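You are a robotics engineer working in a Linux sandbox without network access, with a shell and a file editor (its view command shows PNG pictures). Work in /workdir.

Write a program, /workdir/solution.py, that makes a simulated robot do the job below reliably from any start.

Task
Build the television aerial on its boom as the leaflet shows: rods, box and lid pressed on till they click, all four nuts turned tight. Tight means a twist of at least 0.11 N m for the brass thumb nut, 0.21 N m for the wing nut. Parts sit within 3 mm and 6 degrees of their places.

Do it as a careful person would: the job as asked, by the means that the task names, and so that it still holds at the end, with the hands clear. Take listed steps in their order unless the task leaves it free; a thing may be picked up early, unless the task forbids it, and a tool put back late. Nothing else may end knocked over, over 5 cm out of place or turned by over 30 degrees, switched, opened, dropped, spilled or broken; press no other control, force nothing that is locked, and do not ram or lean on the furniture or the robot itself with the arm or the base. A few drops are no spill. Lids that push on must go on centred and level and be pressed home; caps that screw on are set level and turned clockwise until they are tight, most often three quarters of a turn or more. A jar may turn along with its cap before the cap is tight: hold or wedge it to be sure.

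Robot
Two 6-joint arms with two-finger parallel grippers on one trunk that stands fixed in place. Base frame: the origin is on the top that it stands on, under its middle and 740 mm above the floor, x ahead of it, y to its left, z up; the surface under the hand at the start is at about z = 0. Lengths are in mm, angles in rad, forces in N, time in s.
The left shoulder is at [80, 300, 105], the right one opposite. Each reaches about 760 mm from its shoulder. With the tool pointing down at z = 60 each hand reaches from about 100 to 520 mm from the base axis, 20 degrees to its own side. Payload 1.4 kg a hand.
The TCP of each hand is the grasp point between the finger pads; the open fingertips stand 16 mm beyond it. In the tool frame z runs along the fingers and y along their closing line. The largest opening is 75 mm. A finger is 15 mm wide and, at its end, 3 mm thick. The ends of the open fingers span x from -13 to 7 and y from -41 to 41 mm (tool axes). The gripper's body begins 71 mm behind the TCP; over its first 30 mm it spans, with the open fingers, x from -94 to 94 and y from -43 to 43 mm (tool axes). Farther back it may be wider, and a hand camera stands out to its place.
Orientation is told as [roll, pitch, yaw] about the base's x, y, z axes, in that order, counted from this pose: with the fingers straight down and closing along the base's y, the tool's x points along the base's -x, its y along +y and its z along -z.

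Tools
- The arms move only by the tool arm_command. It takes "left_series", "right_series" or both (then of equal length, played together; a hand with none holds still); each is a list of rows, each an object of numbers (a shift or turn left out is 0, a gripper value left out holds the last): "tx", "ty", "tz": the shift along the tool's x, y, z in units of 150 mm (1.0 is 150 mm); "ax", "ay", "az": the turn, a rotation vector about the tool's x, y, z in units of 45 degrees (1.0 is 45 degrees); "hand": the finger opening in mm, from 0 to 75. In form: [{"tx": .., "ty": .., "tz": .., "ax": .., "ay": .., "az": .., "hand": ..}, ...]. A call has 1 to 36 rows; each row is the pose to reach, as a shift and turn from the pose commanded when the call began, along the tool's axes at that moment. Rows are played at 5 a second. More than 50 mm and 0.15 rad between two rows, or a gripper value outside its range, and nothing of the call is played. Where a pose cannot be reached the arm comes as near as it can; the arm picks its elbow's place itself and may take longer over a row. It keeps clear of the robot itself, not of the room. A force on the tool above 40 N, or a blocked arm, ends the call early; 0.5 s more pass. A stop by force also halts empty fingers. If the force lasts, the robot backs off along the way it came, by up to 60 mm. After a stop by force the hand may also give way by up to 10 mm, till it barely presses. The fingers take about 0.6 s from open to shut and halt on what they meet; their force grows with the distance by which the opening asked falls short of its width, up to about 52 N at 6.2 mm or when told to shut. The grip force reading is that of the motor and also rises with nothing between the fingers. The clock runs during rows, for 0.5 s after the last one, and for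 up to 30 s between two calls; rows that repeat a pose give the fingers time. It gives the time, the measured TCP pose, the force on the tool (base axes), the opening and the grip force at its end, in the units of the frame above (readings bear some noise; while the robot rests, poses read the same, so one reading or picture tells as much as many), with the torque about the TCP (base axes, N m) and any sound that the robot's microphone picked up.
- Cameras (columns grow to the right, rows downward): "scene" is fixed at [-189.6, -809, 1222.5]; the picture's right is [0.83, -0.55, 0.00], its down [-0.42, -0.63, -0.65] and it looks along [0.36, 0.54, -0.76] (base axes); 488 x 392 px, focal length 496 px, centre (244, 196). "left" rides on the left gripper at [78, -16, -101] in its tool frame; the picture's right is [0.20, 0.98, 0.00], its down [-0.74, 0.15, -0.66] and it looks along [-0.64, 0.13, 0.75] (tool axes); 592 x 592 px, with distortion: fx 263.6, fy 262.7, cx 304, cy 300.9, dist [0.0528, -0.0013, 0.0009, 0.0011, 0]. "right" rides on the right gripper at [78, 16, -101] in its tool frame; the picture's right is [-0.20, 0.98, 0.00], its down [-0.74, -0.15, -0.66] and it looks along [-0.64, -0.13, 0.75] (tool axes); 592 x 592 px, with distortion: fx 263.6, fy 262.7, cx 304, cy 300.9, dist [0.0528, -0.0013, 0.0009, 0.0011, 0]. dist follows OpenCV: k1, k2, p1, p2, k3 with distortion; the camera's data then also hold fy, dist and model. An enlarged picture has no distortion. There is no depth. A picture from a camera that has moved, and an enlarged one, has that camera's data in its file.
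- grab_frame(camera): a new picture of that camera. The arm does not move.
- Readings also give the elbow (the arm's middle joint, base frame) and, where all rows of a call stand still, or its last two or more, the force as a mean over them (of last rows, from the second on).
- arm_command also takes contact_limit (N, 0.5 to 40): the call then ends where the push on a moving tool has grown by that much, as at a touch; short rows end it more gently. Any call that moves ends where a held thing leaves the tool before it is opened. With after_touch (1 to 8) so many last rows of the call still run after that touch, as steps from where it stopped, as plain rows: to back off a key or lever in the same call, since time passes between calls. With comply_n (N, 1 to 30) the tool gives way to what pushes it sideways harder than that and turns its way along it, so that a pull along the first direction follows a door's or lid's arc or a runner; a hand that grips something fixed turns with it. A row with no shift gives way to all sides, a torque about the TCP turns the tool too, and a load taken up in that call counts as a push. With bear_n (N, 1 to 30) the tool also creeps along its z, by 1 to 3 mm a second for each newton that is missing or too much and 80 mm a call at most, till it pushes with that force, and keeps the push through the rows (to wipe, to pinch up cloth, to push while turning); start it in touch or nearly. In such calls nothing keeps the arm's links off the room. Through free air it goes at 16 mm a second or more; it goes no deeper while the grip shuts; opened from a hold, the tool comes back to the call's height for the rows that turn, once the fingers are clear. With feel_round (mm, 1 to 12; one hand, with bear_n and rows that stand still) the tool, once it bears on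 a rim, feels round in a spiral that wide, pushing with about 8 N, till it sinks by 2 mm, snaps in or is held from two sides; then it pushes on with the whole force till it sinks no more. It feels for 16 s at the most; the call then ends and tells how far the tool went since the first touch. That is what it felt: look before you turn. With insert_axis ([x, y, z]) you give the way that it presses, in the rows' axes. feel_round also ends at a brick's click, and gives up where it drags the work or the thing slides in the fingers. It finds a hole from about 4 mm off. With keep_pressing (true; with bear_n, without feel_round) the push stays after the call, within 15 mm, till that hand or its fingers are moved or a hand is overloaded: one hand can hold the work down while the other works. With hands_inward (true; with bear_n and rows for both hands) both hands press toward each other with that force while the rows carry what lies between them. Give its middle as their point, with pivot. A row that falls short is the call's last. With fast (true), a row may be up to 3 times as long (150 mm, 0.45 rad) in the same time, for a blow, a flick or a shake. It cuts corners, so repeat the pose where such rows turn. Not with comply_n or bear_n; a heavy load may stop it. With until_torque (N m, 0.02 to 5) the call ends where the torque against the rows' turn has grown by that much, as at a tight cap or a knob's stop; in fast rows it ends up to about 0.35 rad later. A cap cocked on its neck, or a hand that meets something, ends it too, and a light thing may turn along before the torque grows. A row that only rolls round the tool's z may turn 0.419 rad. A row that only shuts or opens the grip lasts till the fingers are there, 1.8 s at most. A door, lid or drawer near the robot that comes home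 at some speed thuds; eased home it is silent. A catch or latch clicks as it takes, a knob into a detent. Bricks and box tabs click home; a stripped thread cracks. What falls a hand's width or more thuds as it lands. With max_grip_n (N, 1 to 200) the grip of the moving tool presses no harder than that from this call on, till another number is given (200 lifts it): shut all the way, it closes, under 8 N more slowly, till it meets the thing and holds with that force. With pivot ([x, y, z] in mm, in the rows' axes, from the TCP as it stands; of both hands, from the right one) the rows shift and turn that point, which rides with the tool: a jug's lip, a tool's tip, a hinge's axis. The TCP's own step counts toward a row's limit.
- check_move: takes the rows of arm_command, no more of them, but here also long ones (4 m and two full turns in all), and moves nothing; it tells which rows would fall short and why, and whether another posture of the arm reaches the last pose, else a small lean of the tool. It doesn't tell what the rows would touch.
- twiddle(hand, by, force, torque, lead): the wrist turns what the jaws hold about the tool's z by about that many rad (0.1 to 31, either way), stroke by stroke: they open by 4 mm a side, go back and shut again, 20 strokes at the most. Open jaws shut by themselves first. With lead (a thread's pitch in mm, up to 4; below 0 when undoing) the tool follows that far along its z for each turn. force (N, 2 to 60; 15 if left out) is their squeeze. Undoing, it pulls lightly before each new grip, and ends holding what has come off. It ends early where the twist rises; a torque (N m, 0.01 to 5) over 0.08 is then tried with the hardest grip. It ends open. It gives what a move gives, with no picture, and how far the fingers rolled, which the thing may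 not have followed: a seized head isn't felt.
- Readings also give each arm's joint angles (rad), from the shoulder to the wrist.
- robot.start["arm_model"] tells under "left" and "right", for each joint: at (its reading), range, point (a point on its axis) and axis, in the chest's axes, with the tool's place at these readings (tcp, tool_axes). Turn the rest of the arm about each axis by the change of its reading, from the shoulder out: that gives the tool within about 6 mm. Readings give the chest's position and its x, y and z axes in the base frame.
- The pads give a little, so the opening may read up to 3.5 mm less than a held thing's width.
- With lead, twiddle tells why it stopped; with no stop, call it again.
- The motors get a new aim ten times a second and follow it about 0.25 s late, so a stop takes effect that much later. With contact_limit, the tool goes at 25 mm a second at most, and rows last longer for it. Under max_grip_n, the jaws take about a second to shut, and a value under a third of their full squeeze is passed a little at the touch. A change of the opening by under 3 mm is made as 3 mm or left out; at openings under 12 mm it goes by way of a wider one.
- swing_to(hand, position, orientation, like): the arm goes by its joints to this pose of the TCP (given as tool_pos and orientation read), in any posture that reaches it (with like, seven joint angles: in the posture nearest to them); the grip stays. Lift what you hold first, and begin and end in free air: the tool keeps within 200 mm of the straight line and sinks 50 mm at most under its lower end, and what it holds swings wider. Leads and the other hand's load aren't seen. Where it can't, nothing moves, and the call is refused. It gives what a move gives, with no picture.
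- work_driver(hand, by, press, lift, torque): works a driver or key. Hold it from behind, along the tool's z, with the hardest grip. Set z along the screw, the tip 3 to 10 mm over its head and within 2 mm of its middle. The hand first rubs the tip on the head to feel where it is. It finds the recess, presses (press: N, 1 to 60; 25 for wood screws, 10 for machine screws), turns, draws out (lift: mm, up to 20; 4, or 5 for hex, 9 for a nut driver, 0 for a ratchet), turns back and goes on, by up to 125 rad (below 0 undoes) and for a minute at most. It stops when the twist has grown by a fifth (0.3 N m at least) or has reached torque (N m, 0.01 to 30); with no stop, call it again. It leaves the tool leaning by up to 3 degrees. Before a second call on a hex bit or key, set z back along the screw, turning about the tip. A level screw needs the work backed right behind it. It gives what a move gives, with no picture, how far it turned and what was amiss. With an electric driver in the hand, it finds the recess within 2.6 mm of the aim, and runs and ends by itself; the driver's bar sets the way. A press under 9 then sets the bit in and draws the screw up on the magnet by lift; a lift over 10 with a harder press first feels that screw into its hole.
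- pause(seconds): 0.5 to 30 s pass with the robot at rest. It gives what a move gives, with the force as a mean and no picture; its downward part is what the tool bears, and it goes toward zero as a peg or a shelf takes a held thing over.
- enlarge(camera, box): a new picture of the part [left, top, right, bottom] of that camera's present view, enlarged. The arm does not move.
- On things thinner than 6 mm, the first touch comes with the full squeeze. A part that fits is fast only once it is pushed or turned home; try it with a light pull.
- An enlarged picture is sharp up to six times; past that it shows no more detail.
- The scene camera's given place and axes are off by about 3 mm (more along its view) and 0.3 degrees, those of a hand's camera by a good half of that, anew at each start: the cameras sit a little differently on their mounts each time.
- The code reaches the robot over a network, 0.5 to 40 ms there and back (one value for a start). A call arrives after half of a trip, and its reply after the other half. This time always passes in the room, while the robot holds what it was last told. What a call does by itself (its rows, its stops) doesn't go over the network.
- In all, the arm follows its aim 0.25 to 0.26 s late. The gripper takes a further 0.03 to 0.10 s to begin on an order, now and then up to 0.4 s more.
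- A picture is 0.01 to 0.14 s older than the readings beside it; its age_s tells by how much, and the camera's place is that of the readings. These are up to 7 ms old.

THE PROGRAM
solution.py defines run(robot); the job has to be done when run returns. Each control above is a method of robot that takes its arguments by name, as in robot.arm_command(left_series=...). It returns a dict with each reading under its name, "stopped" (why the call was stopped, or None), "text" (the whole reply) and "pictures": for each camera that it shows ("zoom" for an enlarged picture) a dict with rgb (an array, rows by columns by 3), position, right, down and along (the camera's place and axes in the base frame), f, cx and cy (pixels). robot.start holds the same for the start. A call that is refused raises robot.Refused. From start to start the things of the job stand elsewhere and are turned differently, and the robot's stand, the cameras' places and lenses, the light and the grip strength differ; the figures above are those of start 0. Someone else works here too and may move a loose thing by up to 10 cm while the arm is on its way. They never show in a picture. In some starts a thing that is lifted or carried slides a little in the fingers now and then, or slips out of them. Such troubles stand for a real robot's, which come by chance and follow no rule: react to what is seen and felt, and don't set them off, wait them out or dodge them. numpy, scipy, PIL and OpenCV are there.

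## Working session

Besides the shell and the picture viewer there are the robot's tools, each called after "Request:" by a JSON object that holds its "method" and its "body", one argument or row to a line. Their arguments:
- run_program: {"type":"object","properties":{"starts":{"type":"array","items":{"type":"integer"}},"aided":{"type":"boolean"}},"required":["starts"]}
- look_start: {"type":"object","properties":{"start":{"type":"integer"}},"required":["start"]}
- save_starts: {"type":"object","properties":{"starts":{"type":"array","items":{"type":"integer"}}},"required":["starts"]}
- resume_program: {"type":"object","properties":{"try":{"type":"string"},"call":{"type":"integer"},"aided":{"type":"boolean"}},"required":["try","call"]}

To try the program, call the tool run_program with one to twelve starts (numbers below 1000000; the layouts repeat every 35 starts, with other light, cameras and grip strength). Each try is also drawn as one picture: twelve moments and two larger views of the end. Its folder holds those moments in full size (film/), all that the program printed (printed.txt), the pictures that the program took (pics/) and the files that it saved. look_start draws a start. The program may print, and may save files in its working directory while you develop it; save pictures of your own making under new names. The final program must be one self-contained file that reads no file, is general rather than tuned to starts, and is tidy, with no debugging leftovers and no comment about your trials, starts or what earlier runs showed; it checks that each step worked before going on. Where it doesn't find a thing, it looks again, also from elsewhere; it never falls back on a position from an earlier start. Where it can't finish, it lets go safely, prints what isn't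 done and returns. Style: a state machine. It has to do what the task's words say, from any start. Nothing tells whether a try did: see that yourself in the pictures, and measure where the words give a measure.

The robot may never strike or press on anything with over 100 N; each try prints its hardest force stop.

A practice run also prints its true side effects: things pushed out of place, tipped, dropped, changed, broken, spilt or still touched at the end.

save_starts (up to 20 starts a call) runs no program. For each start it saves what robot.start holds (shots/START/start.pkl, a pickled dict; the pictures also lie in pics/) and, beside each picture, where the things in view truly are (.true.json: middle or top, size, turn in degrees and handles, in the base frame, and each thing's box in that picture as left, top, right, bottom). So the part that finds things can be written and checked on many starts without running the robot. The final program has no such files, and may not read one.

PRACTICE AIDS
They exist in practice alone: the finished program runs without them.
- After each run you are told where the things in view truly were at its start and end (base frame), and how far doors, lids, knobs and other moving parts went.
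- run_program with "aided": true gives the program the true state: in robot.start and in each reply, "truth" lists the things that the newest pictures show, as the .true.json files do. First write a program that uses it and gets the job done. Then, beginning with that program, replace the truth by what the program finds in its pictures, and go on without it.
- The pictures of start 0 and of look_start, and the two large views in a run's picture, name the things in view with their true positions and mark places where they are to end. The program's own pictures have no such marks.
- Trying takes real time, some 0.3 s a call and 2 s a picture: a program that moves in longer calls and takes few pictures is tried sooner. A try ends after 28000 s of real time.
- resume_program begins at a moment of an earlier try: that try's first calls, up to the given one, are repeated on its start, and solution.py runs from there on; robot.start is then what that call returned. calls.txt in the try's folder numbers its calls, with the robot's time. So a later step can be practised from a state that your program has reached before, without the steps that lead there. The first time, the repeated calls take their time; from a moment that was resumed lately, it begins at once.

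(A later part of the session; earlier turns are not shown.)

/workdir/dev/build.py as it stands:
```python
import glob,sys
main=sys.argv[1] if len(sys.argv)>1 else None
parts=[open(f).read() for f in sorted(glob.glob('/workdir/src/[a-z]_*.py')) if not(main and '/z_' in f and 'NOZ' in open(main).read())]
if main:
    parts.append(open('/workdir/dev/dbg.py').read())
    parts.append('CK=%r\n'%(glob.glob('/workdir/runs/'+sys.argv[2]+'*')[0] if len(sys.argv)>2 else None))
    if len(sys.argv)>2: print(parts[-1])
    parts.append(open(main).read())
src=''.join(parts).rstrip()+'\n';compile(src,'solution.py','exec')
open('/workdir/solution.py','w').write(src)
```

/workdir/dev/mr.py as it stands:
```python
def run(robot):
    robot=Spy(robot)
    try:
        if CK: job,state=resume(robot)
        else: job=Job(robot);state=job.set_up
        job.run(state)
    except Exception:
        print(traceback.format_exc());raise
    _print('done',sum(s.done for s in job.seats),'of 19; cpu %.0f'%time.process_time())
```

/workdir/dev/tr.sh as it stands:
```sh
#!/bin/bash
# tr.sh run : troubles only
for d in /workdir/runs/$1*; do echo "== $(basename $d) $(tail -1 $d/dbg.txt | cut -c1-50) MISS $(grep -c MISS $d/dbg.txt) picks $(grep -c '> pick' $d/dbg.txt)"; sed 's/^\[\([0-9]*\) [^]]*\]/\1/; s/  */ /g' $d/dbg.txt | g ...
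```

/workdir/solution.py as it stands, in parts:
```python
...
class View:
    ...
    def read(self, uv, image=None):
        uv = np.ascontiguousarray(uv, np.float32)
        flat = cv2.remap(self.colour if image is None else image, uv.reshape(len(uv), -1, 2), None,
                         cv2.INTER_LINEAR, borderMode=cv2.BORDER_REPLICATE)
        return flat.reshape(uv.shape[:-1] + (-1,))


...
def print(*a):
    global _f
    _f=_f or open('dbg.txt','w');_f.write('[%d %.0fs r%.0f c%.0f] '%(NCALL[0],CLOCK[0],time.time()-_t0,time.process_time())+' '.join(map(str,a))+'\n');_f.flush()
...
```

```bash
cd /workdir && cat src/k_mount.py src/l_screw.py
```

```text
# ---------------------------------------------------------------------------
# Bringing a held part onto its seat
# ---------------------------------------------------------------------------

FIRST_ROLL = -1.75                           # rad: the wrist's roll when it begins to turn a nut


class Search:
    """How likely the way in lies at each offset from where the pictures show it."""
    GRID = np.stack(np.mgrid[-3:3.1:0.25, -3:3.1:0.25], -1).reshape(-1, 2)
    CATCH = 0.9                              # mm by which a part may miss, and still go in

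    def __init__(self):
        self.odds = (1 + (self.GRID ** 2).sum(1) / 2) ** -2.5

    def catches(self, across, axes=(1, 1)):
        return 0.85 / (1 + (np.linalg.norm((self.GRID - across) * axes, axis=-1) / self.CATCH) ** 6)

    def best(self):
        return self.GRID[np.argmax(self.catches(self.GRID[:, None]) @ self.odds)]

    def missed(self, across, axes=(1, 1)):
        self.odds = self.odds * (1 - self.catches(across, axes))


class Fitter:
    """Is guided by pictures that show both the part and what it goes on.  boom is the boom's pose as this arm meets it."""

    def __init__(self, cell, load, seat):
        self.cell, self.load, self.arm, self.seat, self.boom = cell, load, load.arm, seat, cell.boom
        self.twin, self.arm.heard = np.eye(4), ""

    def can_reach(self):
        """Choose which way round the part goes on.  Returns whether the hand can take it there, held as it is."""
        seat, twins = self.seat, self.load.kind.twins
        if seat.fixing == "screws":
            twins = [turn(Z, yaw * DEG) for yaw in range(0, 360, 5)]
        lowest = 0.0 if seat.fixing == "clicks" else 2.5
        tools = np.array([seat.pose(self.cell.boom) @ shift(0, 0, lowest) @ twin @ self.load.G for twin in twins])
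        costs = access_cost(self.cell.obstacles(self.arm), tools, self.load.opening, seat.entry + 5, 20)
        if seat.fixing == "screws":
            costs += 5 * np.abs(self.arm.roll(self.arm.solve(tools)[0]) - FIRST_ROLL)
        self.twin = twins[np.argmin(costs)]
        return np.isfinite(costs.min())

    def tool_at(self, height):
        """The tool's pose with the part so high above its seat."""
        return self.seat.pose(self.boom) @ shift(0, 0, height) @ self.twin @ self.load.G

    def offset(self):
        """The nudge of the part's key point from its place, along the boom's axes."""
        key = shift(*self.seat.key)
        return gap(key, inv(self.seat.pose(self.boom)) @ self.arm.pose @ inv(self.load.G) @ inv(self.twin) @ key)

    @property
    def height(self):
        return self.offset()[2]

    def slopes(self):
        """How the offset changes with each joint."""
        key = carry(self.load.part.pose @ inv(self.twin), self.seat.key)
        return np.kron(np.eye(2), self.boom[:3, :3].T) @ lever(key - self.arm.pose[:3, 3]) @ self.arm.jacobian(self.arm.q)

    def find_boom(self, view, doubt, guide=None):
        hidden_by = [(self.load.kind.shape, self.load.part.pose), self.load.hand()]
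        found = self.cell.find_boom_at(self.seat, view, self.boom, doubt, hidden_by, guide)
        self.boom = self.boom if found is None else found
        return found is not None

    def look_close(self, doubt_mm=1.2):
        seat = np.clip(self.load.kind.skin, (-42, -42, -15), (42, 42, 0))
        if self.load.kind in (BASE, REFLECTOR, ROD):
            seat = np.r_[seat, [(0, -50, 0), (0, 42, 0)]]
        view = self.arm.look(np.r_[self.load.close_up(), carry(self.seat.pose(self.boom), seat)], 1.1)
        if not self.load.examine(view, [self.load.G], 0.6, 1.0):
            self.load.check()
        on_base = self.load.kind in (DIPOLE, BOARD, THUMB_NUT)
        if doubt_mm > 2 or not on_base:
            self.find_boom(view, trust((doubt_mm, doubt_mm, 0.1), 0.1))
        if on_base:
            self.find_boom(view, trust((1.0, 1.0, 0.1), 0.1), BASE)

    def hover(self):
        """Carry the part to above its seat, and look at both."""
        points = carry(self.seat.pose(self.boom), self.load.kind.skin)
        self.load.carry_to(self.tool_at(max(self.seat.entry + 14, 8 - self.cell.obstacles(self.arm).loose.above(points).min())))
        self.load.check()
        if not any(self.find_boom(self.arm.look(), trust(mm, 0.6)) for mm in (2.0, 5.0)):
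            raise Trouble("the boom does not show under the hand")

    def steer(self, across, height):
        """Move the key point by the fewest joints: the wrist's for the side, the shoulder's for the height."""
        off, J = self.offset(), self.slopes()
        miss = np.r_[np.subtract(across, off[:2]), height - off[2], -off[5]]
        miss[2:] *= np.abs(miss[2:]) > (1.2, 0.009 if self.seat.fixing != "screws" else np.inf)
        joints = [3, 4] + [1] * bool(miss[2]) + [5] * bool(miss[3])
        rows = [0, 1] + [2] * bool(miss[2]) + [5] * bool(miss[3])
        steps = np.zeros(6)
        steps[joints] = np.linalg.solve(J[np.ix_(rows, joints)], miss[np.minimum(rows, 3)])
        self.load.moved(self.arm.inch(steps))
        return np.abs(steps).max() > JUMP / 2

    def shoulder_step(self, height):
        """The shoulder alone raises or lowers the part nearly on its line."""
        return np.eye(6)[1] * (height - self.height) / self.slopes()[2, 1]

    def line_up(self, across):
        """Hold the part just above its entry, so that it will come down this far beside the middle."""
        entry = self.seat.entry
        for doubt_mm in (2.5, 1.2, 1.2, 1.2, 1.2):
            self.look_close(doubt_mm)
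            off, drift = self.offset(), self.slopes()[:2, 1] / self.slopes()[2, 1]
            if norm(off[3:5]) > 0.06:
                self.load.move(self.tool_at(entry + 3.5), step_mm=4, step_rad=0.03)
                continue
            close = norm(off[:2] - (off[2] - entry) * drift - across) < 0.45 and off[2] > entry
            if close and (abs(off[5]) < 0.015 or self.seat.fixing == "screws") or not self.steer(across + 2.5 * drift, entry + 2.5):
                return

    def enter(self):
        """Get the part onto its studs or into its hole, and down to its stop.

        A picture tells depth worst.  Where the part lands on the entry's rim, its height is known from that touch."""
        entry, stop, lifted, search = self.seat.entry, self.seat.stop, 0.0, Search()
        self.load.move(self.tool_at(entry + 3), step_mm=4, step_rad=0.03)
        for _ in range(14):
            self.line_up(search.best())
            self.load.moved(self.arm.follow(self.arm.q + np.outer((0.5, 1), self.shoulder_step(entry - 5.5))))
            self.look_close()
            if self.height > entry - 2.8 and "snap" not in self.arm.heard:
                lift = np.clip(lifted + self.height + 0.4 - entry, -2, 2) - lifted
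                sight = carry(self.arm.pose, self.arm.mount[:3, 3]) - self.seat.pose(self.boom)[:3, 3] - entry * Z
                self.boom, lifted = pose(sight * lift / sight[2]) @ self.boom, lifted + lift
                search.missed(self.offset()[:2])
                self.load.moved(self.arm.inch(self.shoulder_step(entry + 2.5)))
                continue
            self.load.move(self.tool_at(stop - 2), step_mm=3)
            self.look_close()
            if self.height < stop + 2.8 or "snap" in self.arm.heard:
                return
            search.missed(self.offset()[:2], (0, 1) if self.seat.fixing == "clicks" else (1, 1))
            self.load.move(self.tool_at(entry + 3), step_mm=3)
        raise Trouble(f"the {self.load.kind.name} does not go on")

    def press(self):
        """Returns whether the part has clicked home."""
        return "snap" in self.arm.heard or self.arm.press(self.tool_at(self.height))


# ---------------------------------------------------------------------------
# Turning a nut tight
# ---------------------------------------------------------------------------

@dataclass
class Thread:
    pitch: float            # mm
    tight: float            # N m, as the task asks
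    behind: float           # rad by which the pads lag the nut, so that their squeeze helps to turn it


THREADS = {WING_NUT: Thread(1.0, 0.21, 0.13), THUMB_NUT: Thread(0.7, 0.11, 0.0)}


class Winder:
    """Turns a nut that is on its stud, stroke by stroke.  nut is its pose as this arm meets it."""

    def __init__(self, cell, arm, seat):
        self.cell, self.arm, self.seat, self.kind, self.thread = cell, arm, seat, seat.kind, THREADS[seat.kind]
        self.grasp = next(grasp for grasp in GRASPS[seat.kind] if grasp.mounts)
        self.opening = self.grasp.width + 11
        self.nut = self.upright(seat.part.pose)
        self.G = inv(self.nut) @ arm.pose
        self.wanted = 1.35 * self.thread.tight + STIFFNESS[5] * np.clip(arm.friction[5], 0.007, 0.016)   # as read

    @staticmethod
    def upright(T):
        return shift(0, 0, T[2, 3]) @ level(T)

    def twist(self):
        return self.arm.reply[self.arm.side + "_torque"][2]

    def turned(self, angle):
        return self.nut @ shift(0, 0, -self.thread.pitch * angle / (2 * math.pi)) @ turn(Z, -angle)

    def room(self):
        """The turns, from here to the end of the wrist's roll."""
        turns = np.arange(0.13, 4.4, 0.13)
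        q, margin = self.arm.solve(np.array([self.turned(a) @ self.G for a in turns]))
        return turns[np.cumprod((margin > 0.0) & (self.arm.roll(q) < -FIRST_ROLL + 0.2)) > 0]

    def wind(self, turns, **options):
        """Turn the nut clockwise, bearing on it lightly.  Returns why the robot stopped early, or None."""
        path = self.arm.solve(np.array([self.turned(a) @ self.G for a in turns]))[0]
        stopped = self.arm.follow(path, push=-2.5 * Z, **options)
        short = (gap(self.turned(turns[-1]) @ self.G, self.arm.pose)[5] + 0.3) % (2 * math.pi) - 0.3
        self.nut = self.turned(turns[-1] - short)
        return stopped

    def regrip(self, force, behind):
        """Let go of the nut, turn the hand back as far as it goes, and take hold again."""
        arm, G = self.arm, turn(Z, behind) @ self.grasp.pose
        arm.grip(self.opening)
        now = gap(self.nut @ G, arm.pose)[5]
        backs = np.arange(-0.5, 0.75, 1 / len(self.kind.twins)) * 2 * math.pi
        rolls = arm.roll(arm.q) - 0.92 * (backs - now)
        q, margin = arm.solve(np.array([self.nut @ turn(Z, back) @ G for back in backs]))
        back = backs[(margin > 0) & (arm.roll(q) > FIRST_ROLL - 0.2) & (np.abs(arm.roll(q) - rolls) < 1)].max()
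        turns = np.linspace(now, back, 3 + int(abs(back - now) / 0.13))[1:]
        rises = np.minimum(4, 8 * np.minimum(np.abs(turns - now), np.abs(back - turns)))
        path = [self.nut @ shift(0, 0, rise) @ turn(Z, a) @ G for a, rise in zip(turns, rises)]
        stopped = arm.follow(arm.solve(np.array(path))[0])
        self.nut = self.nut @ turn(Z, back)
        self.look()
        arm.settle(self.nut @ G, 2.2)
        arm.grip(0, max_grip_n=force)
        self.G = inv(self.nut) @ arm.pose
        if stopped or abs(arm.opening - self.grasp.width + 1) > 3:
            raise Trouble(f"the fingers did not shut on the {self.kind.name}")

    def come_down(self):
        """Bring the open hand from free air round a nut that has been let go, and take hold."""
        arm = self.arm
        twin = max(self.kind.twins, key=lambda twin: arm.solve(self.nut @ twin @ self.grasp.pose)[1])
        self.nut = self.nut @ twin
        self.cell.travel(arm, arm.solve(shift(0, 0, 30) @ self.nut @ self.grasp.pose)[0], hand=self.opening)
        self.look()
        if arm.glide(self.nut @ self.grasp.pose, step_mm=6):
            raise Trouble(f"the fingers met something at the {self.kind.name}")
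        self.regrip(GRIP, 0.0)

    def look(self):
        view = self.arm.look(carry(self.nut, self.kind.skin), 1.6)
        doubt = np.linalg.inv(trust((1.5, 1.5, 1.0), (0.7, 0.7, 6 if self.kind is WING_NUT else 0.1)))
        found = seek(self.kind.shape, self.nut, view, doubt, self.cell.blockers(self.arm, self.seat.part))
        if found.score > 0.5:
            self.nut = self.upright(found.pose)

    def tighten(self):
        """Turn by small steps with the hardest grip.  Returns the greatest twist that has been read."""
        self.regrip(200, self.thread.behind)
        twists = [0.0, 0.0]
        for angle in np.arange(0.06, min(self.room()[-1], 1.6), 0.06):
            q = self.arm.solve(self.turned(angle) @ self.G)[0]
            if self.arm.send([q + self.arm.strain(q, -2.5 * Z) - self.arm.droop] * 2):
                break
            twists.append(self.twist())
            means = np.convolve(twists, np.ones(3) / 3, "valid")
            if means[-1] > self.wanted or means[-1] < 0.7 * means.max() > 0.7 * self.thread.tight:
                break
        self.nut = self.turned(-gap(self.nut @ self.G, self.arm.pose)[5])
        self.arm.send([self.arm.motors - self.arm.droop])
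        return np.convolve(twists + [0], np.ones(3) / 3, "valid").max()

    def run_down(self):
        for _ in range(40):
            turns = self.room()
            stopped = len(turns) and self.wind(turns, until_torque=0.5 * self.thread.tight)
            if (stopped or self.twist() > 0.7 * self.thread.tight) and self.tighten() > self.wanted - 0.03:
                return
            self.regrip(GRIP, self.thread.behind / 2)
        raise Trouble(f"the {self.kind.name} does not get tight")
```

```bash
cd /workdir && rm -rf src_bak3 && cp -r src src_bak3 && python dev/build.py dev/mr.py && export OMP_NUM_THREADS=1 && cat > dev/lint.py <<'E'
import ast,builtins,sys,symtable
src=open('/workdir/solution.py').read()
top=symtable.symtable(src,'s','exec');G={s.get_name() for s in top.get_symbols() if s.is_assigned() or s.is_imported() or s.is_namespace()}|set(dir(builtins))
used=set()
def walk(t):
    for s in t.get_symbols():
        if s.is_referenced() and (s.is_global() or t is top):
            used.add(s.get_name())
            if s.get_name() not in G: print('undefined',s.get_name(),'in',t.get_name())
    for c in t.get_children(): walk(c)
walk(top)
print('unused',sorted(G-set(dir(builtins))-used))
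tree=ast.parse(src);attrs={n.attr for n in ast.walk(tree) if isinstance(n,ast.Attribute)}
print('unused methods',[f.name for c in ast.walk(tree) if isinstance(c,ast.ClassDef) for f in c.body if isinstance(f,ast.FunctionDef) and f.name not in attrs and f.name[:2]!='__'])
print('long lines',sum(len(l)>135 for l in src.splitlines()))
E
python dev/lint.py
```

```text
unused ['HALF_TURN', 'field', 'quiet', 'run', 'sys', 'wrap']
unused methods []
long lines 28
```

Request:
{"method": "run_program", "body": {
  "starts": [3,7,9,17,19,0,6,10,11,12,13,15],
  "aided": true
}}

```text
start 3: the program ran to its end; ended at 3153 s after 2045 calls; force stops 0; side effects: none; picture: runs/037_start3/film.png
truly, at the start (base frame, mm): folded dipole middle [485.0, 736.0, 11.0], turned -108.0 degrees; matching board middle [464.0, 370.0, 7.0], turned -105.0 degrees; mast clamp block middle [630.0, 640.0, 11.0], turned -5.0 degrees; mast clamp strap middle [246.0, 491.0, 8.0], turned 68.0 degrees; short aerial rod middle [421.0, 155.0, 8.0], turned 6.0 degrees; short aerial rod middle [109.0, -40.0, 8.0], turned -28.0 degrees; short aerial rod middle [154.0, 89.0, 8.0], turned 115.0 degrees; short aerial rod middle [377.0, -94.0, 8.0], turned 70.0 degrees; short aerial rod middle [580.0, -109.0, 8.0], turned -38.0 degrees; short aerial rod middle [369.0, -6.0, 8.0], turned -80.0 degrees; short aerial rod middle [242.0, 231.0, 8.0], turned -177.0 degrees; short aerial rod middle [511.0, 32.0, 14.0], turned -31.0 degrees; long reflector rod middle [168.0, 669.0, 8.0], turned -25.0 degrees; junction box base middle [421.0, 549.0, 19.0], turned 23.0 degrees; brass thumb nut middle [200.0, 293.0, 9.0], turned -43.0 degrees; junction box lid middle [200.0, 374.0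, 18.0], turned 91.0 degrees
truly, at the end (base frame, mm): folded dipole middle [330.0, 430.0, 45.0], turned -91.0 degrees; mast clamp block middle [330.0, 557.0, 42.0], turned 90.0 degrees; mast clamp strap middle [330.0, 557.0, 61.0], turned 90.0 degrees; short aerial rod middle [330.0, 317.0, 34.0], turned -89.0 degrees; short aerial rod middle [330.0, 145.0, 34.0], turned 90.0 degrees; short aerial rod middle [330.0, 59.0, 34.0], turned 90.0 degrees; short aerial rod middle [330.0, 188.0, 34.0], turned -90.0 degrees; short aerial rod middle [330.0, 102.0, 34.0], turned -90.0 degrees; short aerial rod middle [330.0, 274.0, 34.0], turned -90.0 degrees; short aerial rod middle [330.0, 360.0, 34.0], turned 91.0 degrees; short aerial rod middle [330.0, 231.0, 34.0], turned 90.0 degrees; long reflector rod middle [330.0, 491.0, 34.0], turned 91.0 degrees; junction box lid middle [330.0, 412.0, 53.0], turned 90.0 degrees
done 19 of 19; cpu 149

start 7: the program ran to its end; ended at 382 s after 228 calls; force stops 0; side effects: none; picture: runs/037_start7/film.png
truly, at the start (base frame, mm): folded dipole middle [541.0, 442.0, 11.0], turned 7.0 degrees; matching board middle [659.0, 347.0, 7.0], turned 2.0 degrees; mast clamp block middle [738.0, 383.0, 11.0], turned -31.0 degrees; mast clamp strap middle [450.0, 514.0, 8.0], turned -57.0 degrees; short aerial rod middle [215.0, -247.0, 8.0], turned -2.0 degrees; short aerial rod middle [142.0, -397.0, 8.0], turned 112.0 degrees; short aerial rod middle [393.0, -297.0, 8.0], turned 4.0 degrees; short aerial rod middle [448.0, -445.0, 8.0], turned 24.0 degrees; short aerial rod middle [622.0, -295.0, 8.0], turned -77.0 degrees; short aerial rod middle [586.0, -382.0, 8.0], turned 73.0 degrees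; short aerial rod middle [123.0, -103.0, 8.0], turned -16.0 degrees; short aerial rod middle [495.0, -187.0, 8.0], turned -71.0 degrees; long reflector rod middle [292.0, 425.0, 14.0], turned -62.0 degrees; junction box base middle [469.0, 248.0, 19.0], turned -131.0 degrees; brass thumb nut middle [463.0, 148.0, 9.0], turned -130.0 degrees; junction box lid middle [472.0, 47.0, 18.0], turned 167.0 degrees
truly, at the end (base frame, mm): folded dipole middle [541.0, 442.0, 11.0], turned 7.0 degrees; matching board middle [659.0, 347.0, 7.0], turned 2.0 degrees; mast clamp block middle [760.0, 414.0, 11.0], turned 20.0 degrees; mast clamp strap middle [450.0, 514.0, 8.0], turned -57.0 degrees; short aerial rod middle [215.0, -247.0, 8.0], turned -2.0 degrees; short aerial rod middle [142.0, -397.0, 8.0], turned 112.0 degrees; short aerial rod middle [393.0, -297.0, 8.0], turned 4.0 degrees; short aerial rod middle [448.0, -445.0, 8.0], turned 24.0 degrees; short aerial rod middle [622.0, -295.0, 8.0], turned -77.0 degrees; short aerial rod middle [586.0, -382.0, 8.0], turned 73.0 degrees; short aerial rod middle [123.0, -103.0, 8.0], turned -16.0 degrees; short aerial rod middle [495.0, -187.0, 8.0], turned -71.0 degrees; long reflector rod middle [292.0, 425.0, 14.0], turned -62.0 degrees; junction box base middle [469.0, 248.0, 19.0], turned -131.0 degrees; junction box lid middle [472.0, 47.0, 18.0], turned 167.0 degrees; wing nut middle [510.0, 146.0, 5.0], turned 116.0 degrees
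done 0 of 19; cpu 45

start 9: the program ran to its end; ended at 765 s after 280 calls; force stops 0; side effects: none; picture: runs/037_start9/film.png
truly, at the start (base frame, mm): folded dipole middle [248.0, 252.0, 11.0], turned -20.0 degrees; matching board middle [487.0, 100.0, 7.0], turned -92.0 degrees; mast clamp block middle [687.0, 575.0, 11.0], turned -94.0 degrees; mast clamp strap middle [548.0, 672.0, 8.0], turned -118.0 degrees; short aerial rod middle [140.0, -186.0, 8.0], turned -103.0 degrees; short aerial rod middle [307.0, -183.0, 8.0], turned -1.0 degrees; short aerial rod middle [177.0, 86.0, 8.0], turned -95.0 degrees; short aerial rod middle [130.0, -102.0, 8.0], turned 83.0 degrees; short aerial rod middle [619.0, -47.0, 8.0], turned 76.0 degrees; short aerial rod middle [401.0, -166.0, 8.0], turned -34.0 degrees; short aerial rod middle [170.0, -22.0, 8.0], turned 104.0 degrees; short aerial rod middle [456.0, 248.0, 8.0], turned -175.0 degrees; long reflector rod middle [181.0, 580.0, 8.0], turned -73.0 degrees; junction box base middle [469.0, 536.0, 19.0], turned -153.0 degrees; junction box lid middle [455.0, 399.0, 18.0], turned -73.0 degrees; wing nut middle [406.0, 6.0, 5.0], turned 92.0 degrees
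truly, at the end (base frame, mm): folded dipole middle [248.0, 252.0, 11.0], turned -20.0 degrees; matching board middle [487.0, 100.0, 7.0], turned -92.0 degrees; mast clamp block middle [687.0, 575.0, 11.0], turned -94.0 degrees; mast clamp strap middle [548.0, 672.0, 8.0], turned -118.0 degrees; short aerial rod middle [140.0, -186.0, 8.0], turned -103.0 degrees; short aerial rod middle [307.0, -183.0, 8.0], turned -1.0 degrees; short aerial rod middle [177.0, 86.0, 8.0], turned -95.0 degrees; short aerial rod middle [130.0, -102.0, 8.0], turned 83.0 degrees; short aerial rod middle [619.0, -47.0, 8.0], turned 76.0 degrees; short aerial rod middle [401.0, -166.0, 8.0], turned -34.0 degrees; short aerial rod middle [170.0, -22.0, 8.0], turned 104.0 degrees; short aerial rod middle [456.0, 248.0, 8.0], turned -175.0 degrees; long reflector rod middle [181.0, 580.0, 8.0], turned -73.0 degrees; junction box base middle [469.0, 536.0, 19.0], turned -153.0 degrees; junction box lid middle [455.0, 399.0, 18.0], turned -73.0 degrees; wing nut middle [406.0, 6.0, 5.0], turned 92.0 degrees
done 0 of 19; cpu 293

start 17: the program ran to its end; ended at 2512 s after 1508 calls; force stops 0; side effects: none; picture: runs/037_start17/film.png
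truly, at the start (base frame, mm): folded dipole middle [355.0, 318.0, 20.0], turned -90.0 degrees; matching board middle [196.0, -98.0, 7.0], turned 175.0 degrees; mast clamp block middle [641.0, 254.0, 11.0], turned -112.0 degrees; mast clamp strap middle [452.0, 76.0, 8.0], turned -107.0 degrees; short aerial rod middle [234.0, -374.0, 8.0], turned -113.0 degrees; short aerial rod middle [146.0, -465.0, 8.0], turned -92.0 degrees; short aerial rod middle [168.0, -242.0, 8.0], turned 148.0 degrees; short aerial rod middle [574.0, -390.0, 8.0], turned -84.0 degrees; short aerial rod middle [394.0, -427.0, 8.0], turned -62.0 degrees; short aerial rod middle [579.0, -519.0, 8.0], turned -94.0 degrees; short aerial rod middle [452.0, -321.0, 8.0], turned 73.0 degrees; short aerial rod middle [431.0, -75.0, 8.0], turned -37.0 degrees; long reflector rod middle [344.0, 426.0, 8.0], turned -86.0 degrees; junction box base middle [540.0, 314.0, 19.0], turned 105.0 degrees; brass thumb nut middle [177.0, 182.0, 9.0], turned 105.0 degrees; brass thumb nut middle [390.0, 42.0, 9.0], turned -19.0 degrees
truly, at the end (base frame, mm): 
done 12 of 19; cpu 127

start 19: the program ran to its end; ended at 3492 s after 2567 calls; force stops 0; side effects: none; picture: runs/037_start19/film.png
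truly, at the start (base frame, mm): folded dipole middle [211.0, 235.0, 11.0], turned 18.0 degrees; matching board middle [238.0, 35.0, 7.0], turned 65.0 degrees; mast clamp block middle [419.0, 73.0, 11.0], turned -84.0 degrees; mast clamp strap middle [670.0, 281.0, 8.0], turned -128.0 degrees; short aerial rod middle [258.0, -485.0, 14.0], turned -11.0 degrees; short aerial rod middle [467.0, -434.0, 8.0], turned -164.0 degrees; short aerial rod middle [143.0, -172.0, 8.0], turned -118.0 degrees; short aerial rod middle [355.0, -458.0, 8.0], turned 47.0 degrees; short aerial rod middle [97.0, -520.0, 8.0], turned 108.0 degrees; short aerial rod middle [575.0, -508.0, 8.0], turned 127.0 degrees; short aerial rod middle [185.0, -298.0, 8.0], turned -13.0 degrees; short aerial rod middle [264.0, -86.0, 8.0], turned 30.0 degrees; long reflector rod middle [520.0, 207.0, 8.0], turned 2.0 degrees; junction box base middle [439.0, 301.0, 19.0], turned 85.0 degrees; brass thumb nut middle [577.0, 238.0, 9.0], turned -38.0 degrees; brass thumb nut middle [526.0, -180.0, 9.0], turned 39.0 degrees
truly, at the end (base frame, mm): folded dipole middle [330.0, 31.0, 45.0], turned -91.0 degrees; mast clamp block middle [330.0, 158.0, 42.0], turned -90.0 degrees; mast clamp strap middle [329.0, 158.0, 61.0], turned 90.0 degrees; short aerial rod middle [330.0, -255.0, 34.0], turned 89.0 degrees; short aerial rod middle [330.0, -212.0, 34.0], turned -91.0 degrees; short aerial rod middle [330.0, -83.0, 34.0], turned -91.0 degrees; short aerial rod middle [330.0, -169.0, 34.0], turned 89.0 degrees; short aerial rod middle [330.0, -341.0, 34.0], turned -90.0 degrees; short aerial rod middle [330.0, -298.0, 34.0], turned -91.0 degrees; short aerial rod middle [330.0, -126.0, 34.0],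 turned -90.0 degrees; short aerial rod middle [330.0, -40.0, 34.0], turned 91.0 degrees; long reflector rod middle [330.0, 91.0, 34.0], turned 88.0 degrees; junction box lid middle [330.0, 12.0, 53.0], turned 90.0 degrees; wing nut middle [330.0, 183.0, 68.0], turned 148.0 degrees; yellow plug-in module middle [287.0, -672.0, 32.0], turned -90.0 degrees; tuner module middle [287.0, -758.0, 31.0], turned -90.0 degrees
done 19 of 19; cpu 172

start 0: the program ran to its end; ended at 3262 s after 1979 calls; force stops 0; side effects: none; picture: runs/037_start0/film.png
truly, at the start (base frame, mm): folded dipole middle [476.0, 504.0, 11.0], turned -149.0 degrees; matching board middle [478.0, 52.0, 7.0], turned -87.0 degrees; mast clamp block middle [227.0, 440.0, 11.0], turned 176.0 degrees; mast clamp strap middle [687.0, 407.0, 8.0], turned 54.0 degrees; short aerial rod middle [195.0, -409.0, 8.0], turned 138.0 degrees; short aerial rod middle [196.0, -222.0, 8.0], turned -12.0 degrees; short aerial rod middle [444.0, -271.0, 8.0], turned 22.0 degrees; short aerial rod middle [582.0, -336.0, 8.0], turned 149.0 degrees; short aerial rod middle [331.0, -394.0, 8.0], turned 36.0 degrees; short aerial rod middle [587.0, -437.0, 8.0], turned -104.0 degrees; short aerial rod middle [184.0, 0.0, 8.0], turned -176.0 degrees; short aerial rod middle [416.0, -127.0, 8.0], turned -11.0 degrees; long reflector rod middle [160.0, 204.0, 8.0], turned -6.0 degrees; junction box base middle [457.0, 291.0, 19.0], turned -83.0 degrees; brass thumb nut middle [484.0, -77.0, 9.0], turned 167.0 degrees; junction box lid middle [494.0, 162.0, 18.0], turned 69.0 degrees
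truly, at the end (base frame, mm): folded dipole middle [330.0, 129.0, 45.0], turned -91.0 degrees; mast clamp block middle [330.0, 257.0, 42.0], turned 90.0 degrees; mast clamp strap middle [330.0, 257.0, 61.0], turned -90.0 degrees; short aerial rod middle [330.0, -155.0, 34.0], turned -90.0 degrees; short aerial rod middle [330.0, -26.0, 34.0], turned -90.0 degrees; short aerial rod middle [330.0, -69.0, 34.0], turned 90.0 degrees; short aerial rod middle [330.0, -198.0, 34.0], turned -90.0 degrees; short aerial rod middle [330.0, -112.0, 34.0], turned 90.0 degrees; short aerial rod middle [330.0, -241.0, 34.0], turned 90.0 degrees; short aerial rod middle [330.0, 60.0, 34.0], turned 91.0 degrees; short aerial rod middle [330.0, 17.0, 34.0], turned 90.0 degrees; long reflector rod middle [330.0, 191.0, 34.0], turned 91.0 degrees; junction box lid middle [330.0, 112.0, 53.0], turned 90.0 degrees; tuner module middle [287.0, -658.0, 31.0], turned -90.0 degrees; yellow plug-in module middle [287.0, -572.0, 32.0], turned -90.0 degrees; red plug-in module middle [347.0, -658.0, 32.0], turned -90.0 degrees
done 19 of 19; cpu 170

start 6: the program ran to its end; ended at 2861 s after 1907 calls; force stops 0; side effects: none; picture: runs/037_start6/film.png
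truly, at the start (base frame, mm): folded dipole middle [340.0, 297.0, 15.0], turned 103.0 degrees; matching board middle [541.0, 298.0, 7.0], turned -170.0 degrees; mast clamp block middle [435.0, 75.0, 11.0], turned 132.0 degrees; mast clamp strap middle [537.0, 109.0, 8.0], turned -111.0 degrees; short aerial rod middle [162.0, -90.0, 8.0], turned 31.0 degrees; short aerial rod middle [187.0, -268.0, 8.0], turned 122.0 degrees; short aerial rod middle [430.0, -312.0, 8.0], turned -129.0 degrees; short aerial rod middle [490.0, -571.0, 8.0], turned 96.0 degrees; short aerial rod middle [201.0, -448.0, 8.0], turned -123.0 degrees; short aerial rod middle [578.0, -409.0, 8.0], turned -16.0 degrees; short aerial rod middle [448.0, -425.0, 8.0], turned 109.0 degrees; short aerial rod middle [517.0, -302.0, 14.0], turned 3.0 degrees; long reflector rod middle [412.0, 376.0, 8.0], turned -92.0 degrees; junction box base middle [421.0, 179.0, 19.0], turned 120.0 degrees; brass thumb nut middle [199.0, 60.0, 9.0], turned -157.0 degrees; junction box lid middle [503.0, -51.0, 18.0], turned 93.0 degrees
truly, at the end (base frame, mm): folded dipole middle [330.0, 30.0, 45.0], turned -90.0 degrees; mast clamp block middle [329.0, 157.0, 42.0], turned 91.0 degrees; mast clamp strap middle [329.0, 157.0, 61.0], turned 90.0 degrees; short aerial rod middle [330.0, -40.0, 34.0], turned 89.0 degrees; short aerial rod middle [186.0, -270.0, 8.0], turned 122.0 degrees; short aerial rod middle [430.0, -312.0, 8.0], turned -129.0 degrees; short aerial rod middle [490.0, -571.0, 8.0], turned 96.0 degrees; short aerial rod middle [201.0, -448.0, 8.0], turned -123.0 degrees; short aerial rod middle [578.0, -409.0, 8.0], turned -16.0 degrees; short aerial rod middle [448.0, -425.0, 8.0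], turned 109.0 degrees; short aerial rod middle [517.0, -302.0, 14.0], turned 3.0 degrees; long reflector rod middle [330.0, 91.0, 34.0], turned 90.0 degrees; junction box lid middle [330.0, 12.0, 53.0], turned 90.0 degrees; wing nut middle [330.0, 183.0, 68.0], turned -29.0 degrees; wing nut middle [330.0, 131.0, 68.0], turned 142.0 degrees; yellow plug-in module middle [287.0, -672.0, 32.0], turned -90.0 degrees
done 12 of 19; cpu 156

start 10: the program ran to its end; ended at 3643 s after 2361 calls; force stops 0; side effects: none; picture: runs/037_start10/film.png
truly, at the start (base frame, mm): folded dipole middle [287.0, 255.0, 15.0], turned 83.0 degrees; matching board middle [189.0, -37.0, 7.0], turned 107.0 degrees; mast clamp block middle [342.0, 429.0, 11.0], turned -173.0 degrees; mast clamp strap middle [538.0, 284.0, 8.0], turned -120.0 degrees; short aerial rod middle [209.0, -593.0, 8.0], turned -73.0 degrees; short aerial rod middle [242.0, -354.0, 8.0], turned -13.0 degrees; short aerial rod middle [309.0, -466.0, 8.0], turned -180.0 degrees; short aerial rod middle [430.0, -507.0, 14.0], turned -2.0 degrees; short aerial rod middle [411.0, -190.0, 8.0], turned -160.0 degrees; short aerial rod middle [503.0, -559.0, 8.0], turned -13.0 degrees; short aerial rod middle [489.0, -313.0, 8.0], turned 175.0 degrees; long reflector rod middle [374.0, 354.0, 8.0], turned -85.0 degrees; junction box base middle [464.0, 138.0, 19.0], turned 85.0 degrees; brass thumb nut middle [494.0, -203.0, 9.0], turned 152.0 degrees; brass thumb nut middle [170.0, -229.0, 9.0], turned -67.0 degrees; junction box lid middle [551.0, 453.0, 18.0], turned -166.0 degrees
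truly, at the end (base frame, mm): folded dipole middle [330.0, 30.0, 45.0], turned -93.0 degrees; mast clamp block middle [330.0, 156.0, 42.0], turned 90.0 degrees; mast clamp strap middle [330.0, 156.0, 61.0], turned 90.0 degrees; short aerial rod middle [208.0, -599.0, 8.0], turned -72.0 degrees; short aerial rod middle [330.0, -212.0, 34.0], turned 89.0 degrees; short aerial rod middle [330.0, -126.0, 34.0], turned -91.0 degrees; short aerial rod middle [330.0, -169.0, 34.0], turned 90.0 degrees; short aerial rod middle [330.0, -40.0, 34.0], turned -91.0 degrees; short aerial rod middle [330.0, -298.0, 34.0], turned -91.0 degrees; short aerial rod middle [330.0, -255.0, 34.0], turned 90.0 degrees; short aerial rod middle [330.0, -83.0, 34.0], turned -90.0 degrees; long reflector rod middle [330.0, 91.0, 34.0], turned 90.0 degrees; junction box base middle [330.0, 12.0, 39.0], turned -90.0 degrees; junction box lid middle [330.0, 12.0, 53.0], turned -90.0 degrees; wing nut middle [330.0, 131.0, 68.0], turned -38.0 degrees; wing nut middle [330.0, 183.0, 68.0], turned 150.0 degrees
done 18 of 19; cpu 197

start 11: the program ran to its end; ended at 4645 s after 2871 calls; force stops 1, the hardest at 40 N; side effects: none; picture: runs/037_start11/film.png
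truly, at the start (base frame, mm): folded dipole middle [355.0, 268.0, 20.0], turned -90.0 degrees; matching board middle [426.0, -187.0, 7.0], turned -56.0 degrees; mast clamp block middle [513.0, 412.0, 11.0], turned -177.0 degrees; mast clamp strap middle [709.0, 367.0, 8.0], turned -21.0 degrees; short aerial rod middle [145.0, -492.0, 8.0], turned 94.0 degrees; short aerial rod middle [207.0, -229.0, 8.0], turned 168.0 degrees; short aerial rod middle [378.0, -489.0, 8.0], turned -152.0 degrees; short aerial rod middle [600.0, -425.0, 8.0], turned -117.0 degrees; short aerial rod middle [451.0, -324.0, 8.0], turned 11.0 degrees; short aerial rod middle [599.0, -577.0, 8.0], turned -171.0 degrees; short aerial rod middle [507.0, -177.0, 8.0], turned -176.0 degrees; short aerial rod middle [650.0, -354.0, 8.0], turned 88.0 degrees; long reflector rod middle [496.0, 347.0, 8.0], turned 84.0 degrees; junction box base middle [544.0, 205.0, 19.0], turned -141.0 degrees; brass thumb nut middle [456.0, -25.0, 9.0], turned 138.0 degrees; brass thumb nut middle [402.0, -104.0, 9.0], turned 28.0 degrees
truly, at the end (base frame, mm): folded dipole middle [330.0, 30.0, 45.0], turned -91.0 degrees; mast clamp block middle [330.0, 158.0, 42.0], turned 90.0 degrees; mast clamp strap middle [330.0, 157.0, 61.0], turned -90.0 degrees; short aerial rod middle [330.0, -212.0, 34.0], turned -90.0 degrees; short aerial rod middle [330.0, -83.0, 34.0], turned -90.0 degrees; short aerial rod middle [330.0, -169.0, 34.0], turned -90.0 degrees; short aerial rod middle [330.0, -255.0, 34.0], turned -91.0 degrees; short aerial rod middle [330.0, -126.0, 34.0], turned 89.0 degrees; short aerial rod middle [614.0, -592.0, 8.0], turned -166.0 degrees; short aerial rod middle [330.0, -40.0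, 34.0], turned -90.0 degrees; short aerial rod middle [330.0, -298.0, 34.0], turned -90.0 degrees; long reflector rod middle [330.0, 91.0, 34.0], turned 89.0 degrees; junction box base middle [330.0, 12.0, 39.0], turned -90.0 degrees; junction box lid middle [330.0, 12.0, 53.0], turned -90.0 degrees; wing nut middle [330.0, 131.0, 68.0], turned -44.0 degrees; wing nut middle [330.0, 183.0, 68.0], turned 149.0 degrees
done 18 of 19; cpu 253

start 12: the program ran to its end; ended at 3239 s after 1958 calls; force stops 0; side effects: none; picture: runs/037_start12/film.png
truly, at the start (base frame, mm): folded dipole middle [194.0, 53.0, 11.0], turned 3.0 degrees; matching board middle [507.0, 20.0, 7.0], turned 47.0 degrees; mast clamp block middle [629.0, 308.0, 11.0], turned -157.0 degrees; mast clamp strap middle [471.0, 370.0, 8.0], turned -19.0 degrees; short aerial rod middle [119.0, -163.0, 8.0], turned -132.0 degrees; short aerial rod middle [247.0, -392.0, 8.0], turned 112.0 degrees; short aerial rod middle [348.0, -411.0, 14.0], turned -1.0 degrees; short aerial rod middle [406.0, -405.0, 14.0], turned 12.0 degrees; short aerial rod middle [598.0, -309.0, 8.0], turned 146.0 degrees; short aerial rod middle [489.0, -197.0, 8.0], turned -23.0 degrees; short aerial rod middle [262.0, -58.0, 8.0], turned -2.0 degrees; short aerial rod middle [470.0, -382.0, 8.0], turned -7.0 degrees; long reflector rod middle [247.0, 461.0, 8.0], turned -40.0 degrees; junction box base middle [519.0, 255.0, 19.0], turned -107.0 degrees; brass thumb nut middle [520.0, 93.0, 9.0], turned -107.0 degrees; brass thumb nut middle [532.0, -67.0, 9.0], turned 38.0 degrees
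truly, at the end (base frame, mm): folded dipole middle [330.0, 130.0, 45.0], turned -91.0 degrees; mast clamp block middle [330.0, 258.0, 42.0], turned 90.0 degrees; mast clamp strap middle [330.0, 257.0, 61.0], turned -90.0 degrees; short aerial rod middle [330.0, -26.0, 34.0], turned -90.0 degrees; short aerial rod middle [330.0, -198.0, 34.0], turned 90.0 degrees; short aerial rod middle [330.0, -69.0, 34.0], turned -90.0 degrees; short aerial rod middle [330.0, -112.0, 34.0], turned 89.0 degrees; short aerial rod middle [330.0, -241.0, 34.0], turned 90.0 degrees; short aerial rod middle [330.0, 17.0, 34.0], turned -89.0 degrees; short aerial rod middle [330.0, 60.0, 34.0], turned -89.0 degrees; short aerial rod middle [330.0, -155.0, 34.0], turned 89.0 degrees; long reflector rod middle [330.0, 191.0, 34.0], turned -90.0 degrees; junction box base middle [330.0, 112.0, 39.0], turned -90.0 degrees; junction box lid middle [330.0, 112.0, 53.0], turned -90.0 degrees; yellow plug-in module middle [287.0, -572.0, 32.0], turned -90.0 degrees; tuner module middle [287.0, -658.0, 31.0], turned -90.0 degrees
done 19 of 19; cpu 188

start 13: the program ran to its end; ended at 2533 s after 1495 calls; force stops 0; side effects: none; picture: runs/037_start13/film.png
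truly, at the start (base frame, mm): folded dipole middle [150.0, 113.0, 11.0], turned -176.0 degrees; matching board middle [430.0, 102.0, 7.0], turned -41.0 degrees; mast clamp block middle [432.0, -16.0, 11.0], turned 90.0 degrees; mast clamp strap middle [500.0, 111.0, 8.0], turned -111.0 degrees; short aerial rod middle [248.0, -440.0, 14.0], turned -14.0 degrees; short aerial rod middle [296.0, -459.0, 14.0], turned -1.0 degrees; short aerial rod middle [632.0, -403.0, 8.0], turned 42.0 degrees; short aerial rod middle [50.0, -449.0, 8.0], turned -85.0 degrees; short aerial rod middle [465.0, -443.0, 8.0], turned -176.0 degrees; short aerial rod middle [444.0, -166.0, 8.0], turned -35.0 degrees; short aerial rod middle [398.0, -431.0, 8.0], turned -178.0 degrees; short aerial rod middle [229.0, -266.0, 8.0], turned -55.0 degrees; long reflector rod middle [457.0, 336.0, 8.0], turned 177.0 degrees; junction box base middle [637.0, 230.0, 19.0], turned 156.0 degrees; brass thumb nut middle [220.0, -54.0, 9.0], turned -76.0 degrees; brass thumb nut middle [506.0, -291.0, 9.0], turned -130.0 degrees
truly, at the end (base frame, mm): folded dipole middle [330.0, 30.0, 45.0], turned -91.0 degrees; matching board middle [329.0, 13.0, 52.0], turned -92.0 degrees; mast clamp block middle [330.0, 158.0, 42.0], turned 90.0 degrees; mast clamp strap middle [330.0, 158.0, 61.0], turned -90.0 degrees; short aerial rod middle [248.0, -440.0, 14.0], turned -14.0 degrees; short aerial rod middle [296.0, -459.0, 14.0], turned -1.0 degrees; short aerial rod middle [632.0, -403.0, 8.0], turned 42.0 degrees; short aerial rod middle [50.0, -449.0, 8.0], turned -85.0 degrees; short aerial rod middle [465.0, -443.0, 8.0], turned -176.0 degrees; short aerial rod middle [444.0, -166.0, 8.0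], turned -35.0 degrees; short aerial rod middle [398.0, -431.0, 8.0], turned -178.0 degrees; short aerial rod middle [229.0, -266.0, 8.0], turned -55.0 degrees; long reflector rod middle [457.0, 336.0, 8.0], turned 177.0 degrees; junction box base middle [330.0, 12.0, 39.0], turned 90.0 degrees; brass thumb nut middle [259.0, 34.0, 9.0], turned -76.0 degrees; brass thumb nut middle [352.0, 12.0, 56.0], turned 104.0 degrees
done 8 of 19; cpu 172

start 15: the program ran to its end; ended at 3189 s after 1921 calls; force stops 0; side effects: none; picture: runs/037_start15/film.png
truly, at the start (base frame, mm): folded dipole middle [355.0, 368.0, 20.0], turned -90.0 degrees; matching board middle [198.0, 39.0, 7.0], turned -177.0 degrees; mast clamp block middle [567.0, 265.0, 11.0], turned -155.0 degrees; mast clamp strap middle [515.0, 416.0, 8.0], turned 73.0 degrees; short aerial rod middle [184.0, -163.0, 8.0], turned 153.0 degrees; short aerial rod middle [259.0, -333.0, 8.0], turned 116.0 degrees; short aerial rod middle [368.0, -392.0, 14.0], turned -9.0 degrees; short aerial rod middle [431.0, -147.0, 8.0], turned -93.0 degrees; short aerial rod middle [505.0, -266.0, 8.0], turned 1.0 degrees; short aerial rod middle [435.0, -286.0, 8.0], turned 12.0 degrees; short aerial rod middle [459.0, -56.0, 8.0], turned 75.0 degrees; long reflector rod middle [414.0, 545.0, 8.0], turned 5.0 degrees; junction box base middle [647.0, 427.0, 19.0], turned 156.0 degrees; junction box lid middle [440.0, 165.0, 18.0], turned 150.0 degrees; wing nut middle [273.0, -157.0, 5.0], turned -30.0 degrees; wing nut middle [561.0, -288.0, 5.0], turned 48.0 degrees
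truly, at the end (base frame, mm): folded dipole middle [330.0, 130.0, 45.0], turned -90.0 degrees; mast clamp block middle [330.0, 257.0, 42.0], turned 90.0 degrees; mast clamp strap middle [329.0, 257.0, 61.0], turned -90.0 degrees; short aerial rod middle [330.0, -241.0, 34.0], turned -91.0 degrees; short aerial rod middle [330.0, -112.0, 34.0], turned 90.0 degrees; short aerial rod middle [330.0, -155.0, 34.0], turned -90.0 degrees; short aerial rod middle [330.0, 17.0, 34.0], turned -91.0 degrees; short aerial rod middle [330.0, -198.0, 34.0], turned -91.0 degrees; short aerial rod middle [330.0, -69.0, 34.0], turned 90.0 degrees; short aerial rod middle [330.0, -26.0, 34.0], turned -90.0 degrees; short aerial rod middle [330.0, 60.0, 34.0], turned -90.0 degrees; long reflector rod middle [330.0, 191.0, 34.0], turned -90.0 degrees; junction box base middle [330.0, 112.0, 39.0], turned 90.0 degrees; junction box lid middle [330.0, 112.0, 53.0], turned -90.0 degrees; yellow plug-in module middle [287.0, -572.0, 32.0], turned -90.0 degrees; tuner module middle [287.0, -658.0, 31.0], turned -90.0 degrees
done 19 of 19; cpu 164
```

```bash
cd /workdir && dev/tr.sh 037 16
```

```text
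== 037_start0 [1979 3262s r3817 c170] The aerial is built. MISS 4 picks 49
1090 pick: fingers did not shut on reflector|x5 1777 pick: fingers did not shut on rod|
== 037_start10 [2361 3643s r4055 c197] Not done: rod MISS 9 picks 35
104 calibrate: right camera does not find boom|1708 put_down: right arm was stopped on its way: right hand out of reach, approached as far as arm c|
== 037_start11 [2871 4645s r4829 c253] Not done: rod MISS 1 picks 41
158 approach: left arm was stopped on its way:  force on tool passed its limit at 40 N (the readings|x3 2053 pick: fingers did not shut on rod|
== 037_start12 [1958 3239s r3921 c188] The aerial is built. MISS 10 picks 43
x2 147 approach: there is no clear way|x2 384 pick: fingers did not shut on wing nut|656 press: box base has not clicked|965 pick: a pose is out of reach|1313 pick: fingers met something at reflector|
== 037_start13 [1495 2532s r2910 c172] Not done: thumb nut, lid,  MISS 12 picks 13
208 fit: left arm was stopped on its way:  held thing left tool|
== 037_start15 [1921 3189s r3852 c164] The aerial is built. MISS 5 picks 39
x2 446 pick: fingers did not shut on wing nut|1825 pick: fingers did not shut on rod|
== 037_start17 [1508 2512s r3126 c127] Not done: rod, rod, rod, r MISS 6 picks 23
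274 pick: fingers did not shut on wing nut|1321 pick: fingers did not shut on rod|1458 put_down: there is no clear way|x3 1465 put_down: a move with rod was stopped: right hand out of reach, approached as far as arm can|x2 1483 put_down: right arm was stopped on its way: right hand out of reach, approached as far as arm c|x2 1490 put_down: there is no clear way|x3 1496 put_back: there is no clear way|1503 finish: there is no clear way|
== 037_start19 [2567 3492s r4179 c172] The aerial is built. MISS 26 picks 42
1432 fit: thumb nut does not go on|
== 037_start3 [2045 3153s r3695 c149] The aerial is built. MISS 2 picks 41

== 037_start6 [1907 2861s r3621 c156] Not done: rod, rod, rod, r MISS 28 picks 26
1094 fit: thumb nut does not go on|1329 screw: fingers did not shut on thumb nut|1416 pick: thumb nut is no longer under hand|1766 fit: reflector has slid too far in hand|1890 pick: a pose is out of reach|x10 1891 recover_load: a pose is out of reach|1900 finish: a pose is out of reach|
== 037_start7 [228 382s r367 c45] Not done: clamp block, strap,  MISS 0 picks 3
169 pick: fingers met something at clamp block|193 pick: fingers did not shut on clamp block|215 pick: a pose is out of reach|x8 216 recover_load: a pose is out of reach|223 finish: a pose is out of reach|
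== 037_start9 [280 765s r856 c293] Not done: clamp block, strap, MISS 0 picks 0
```

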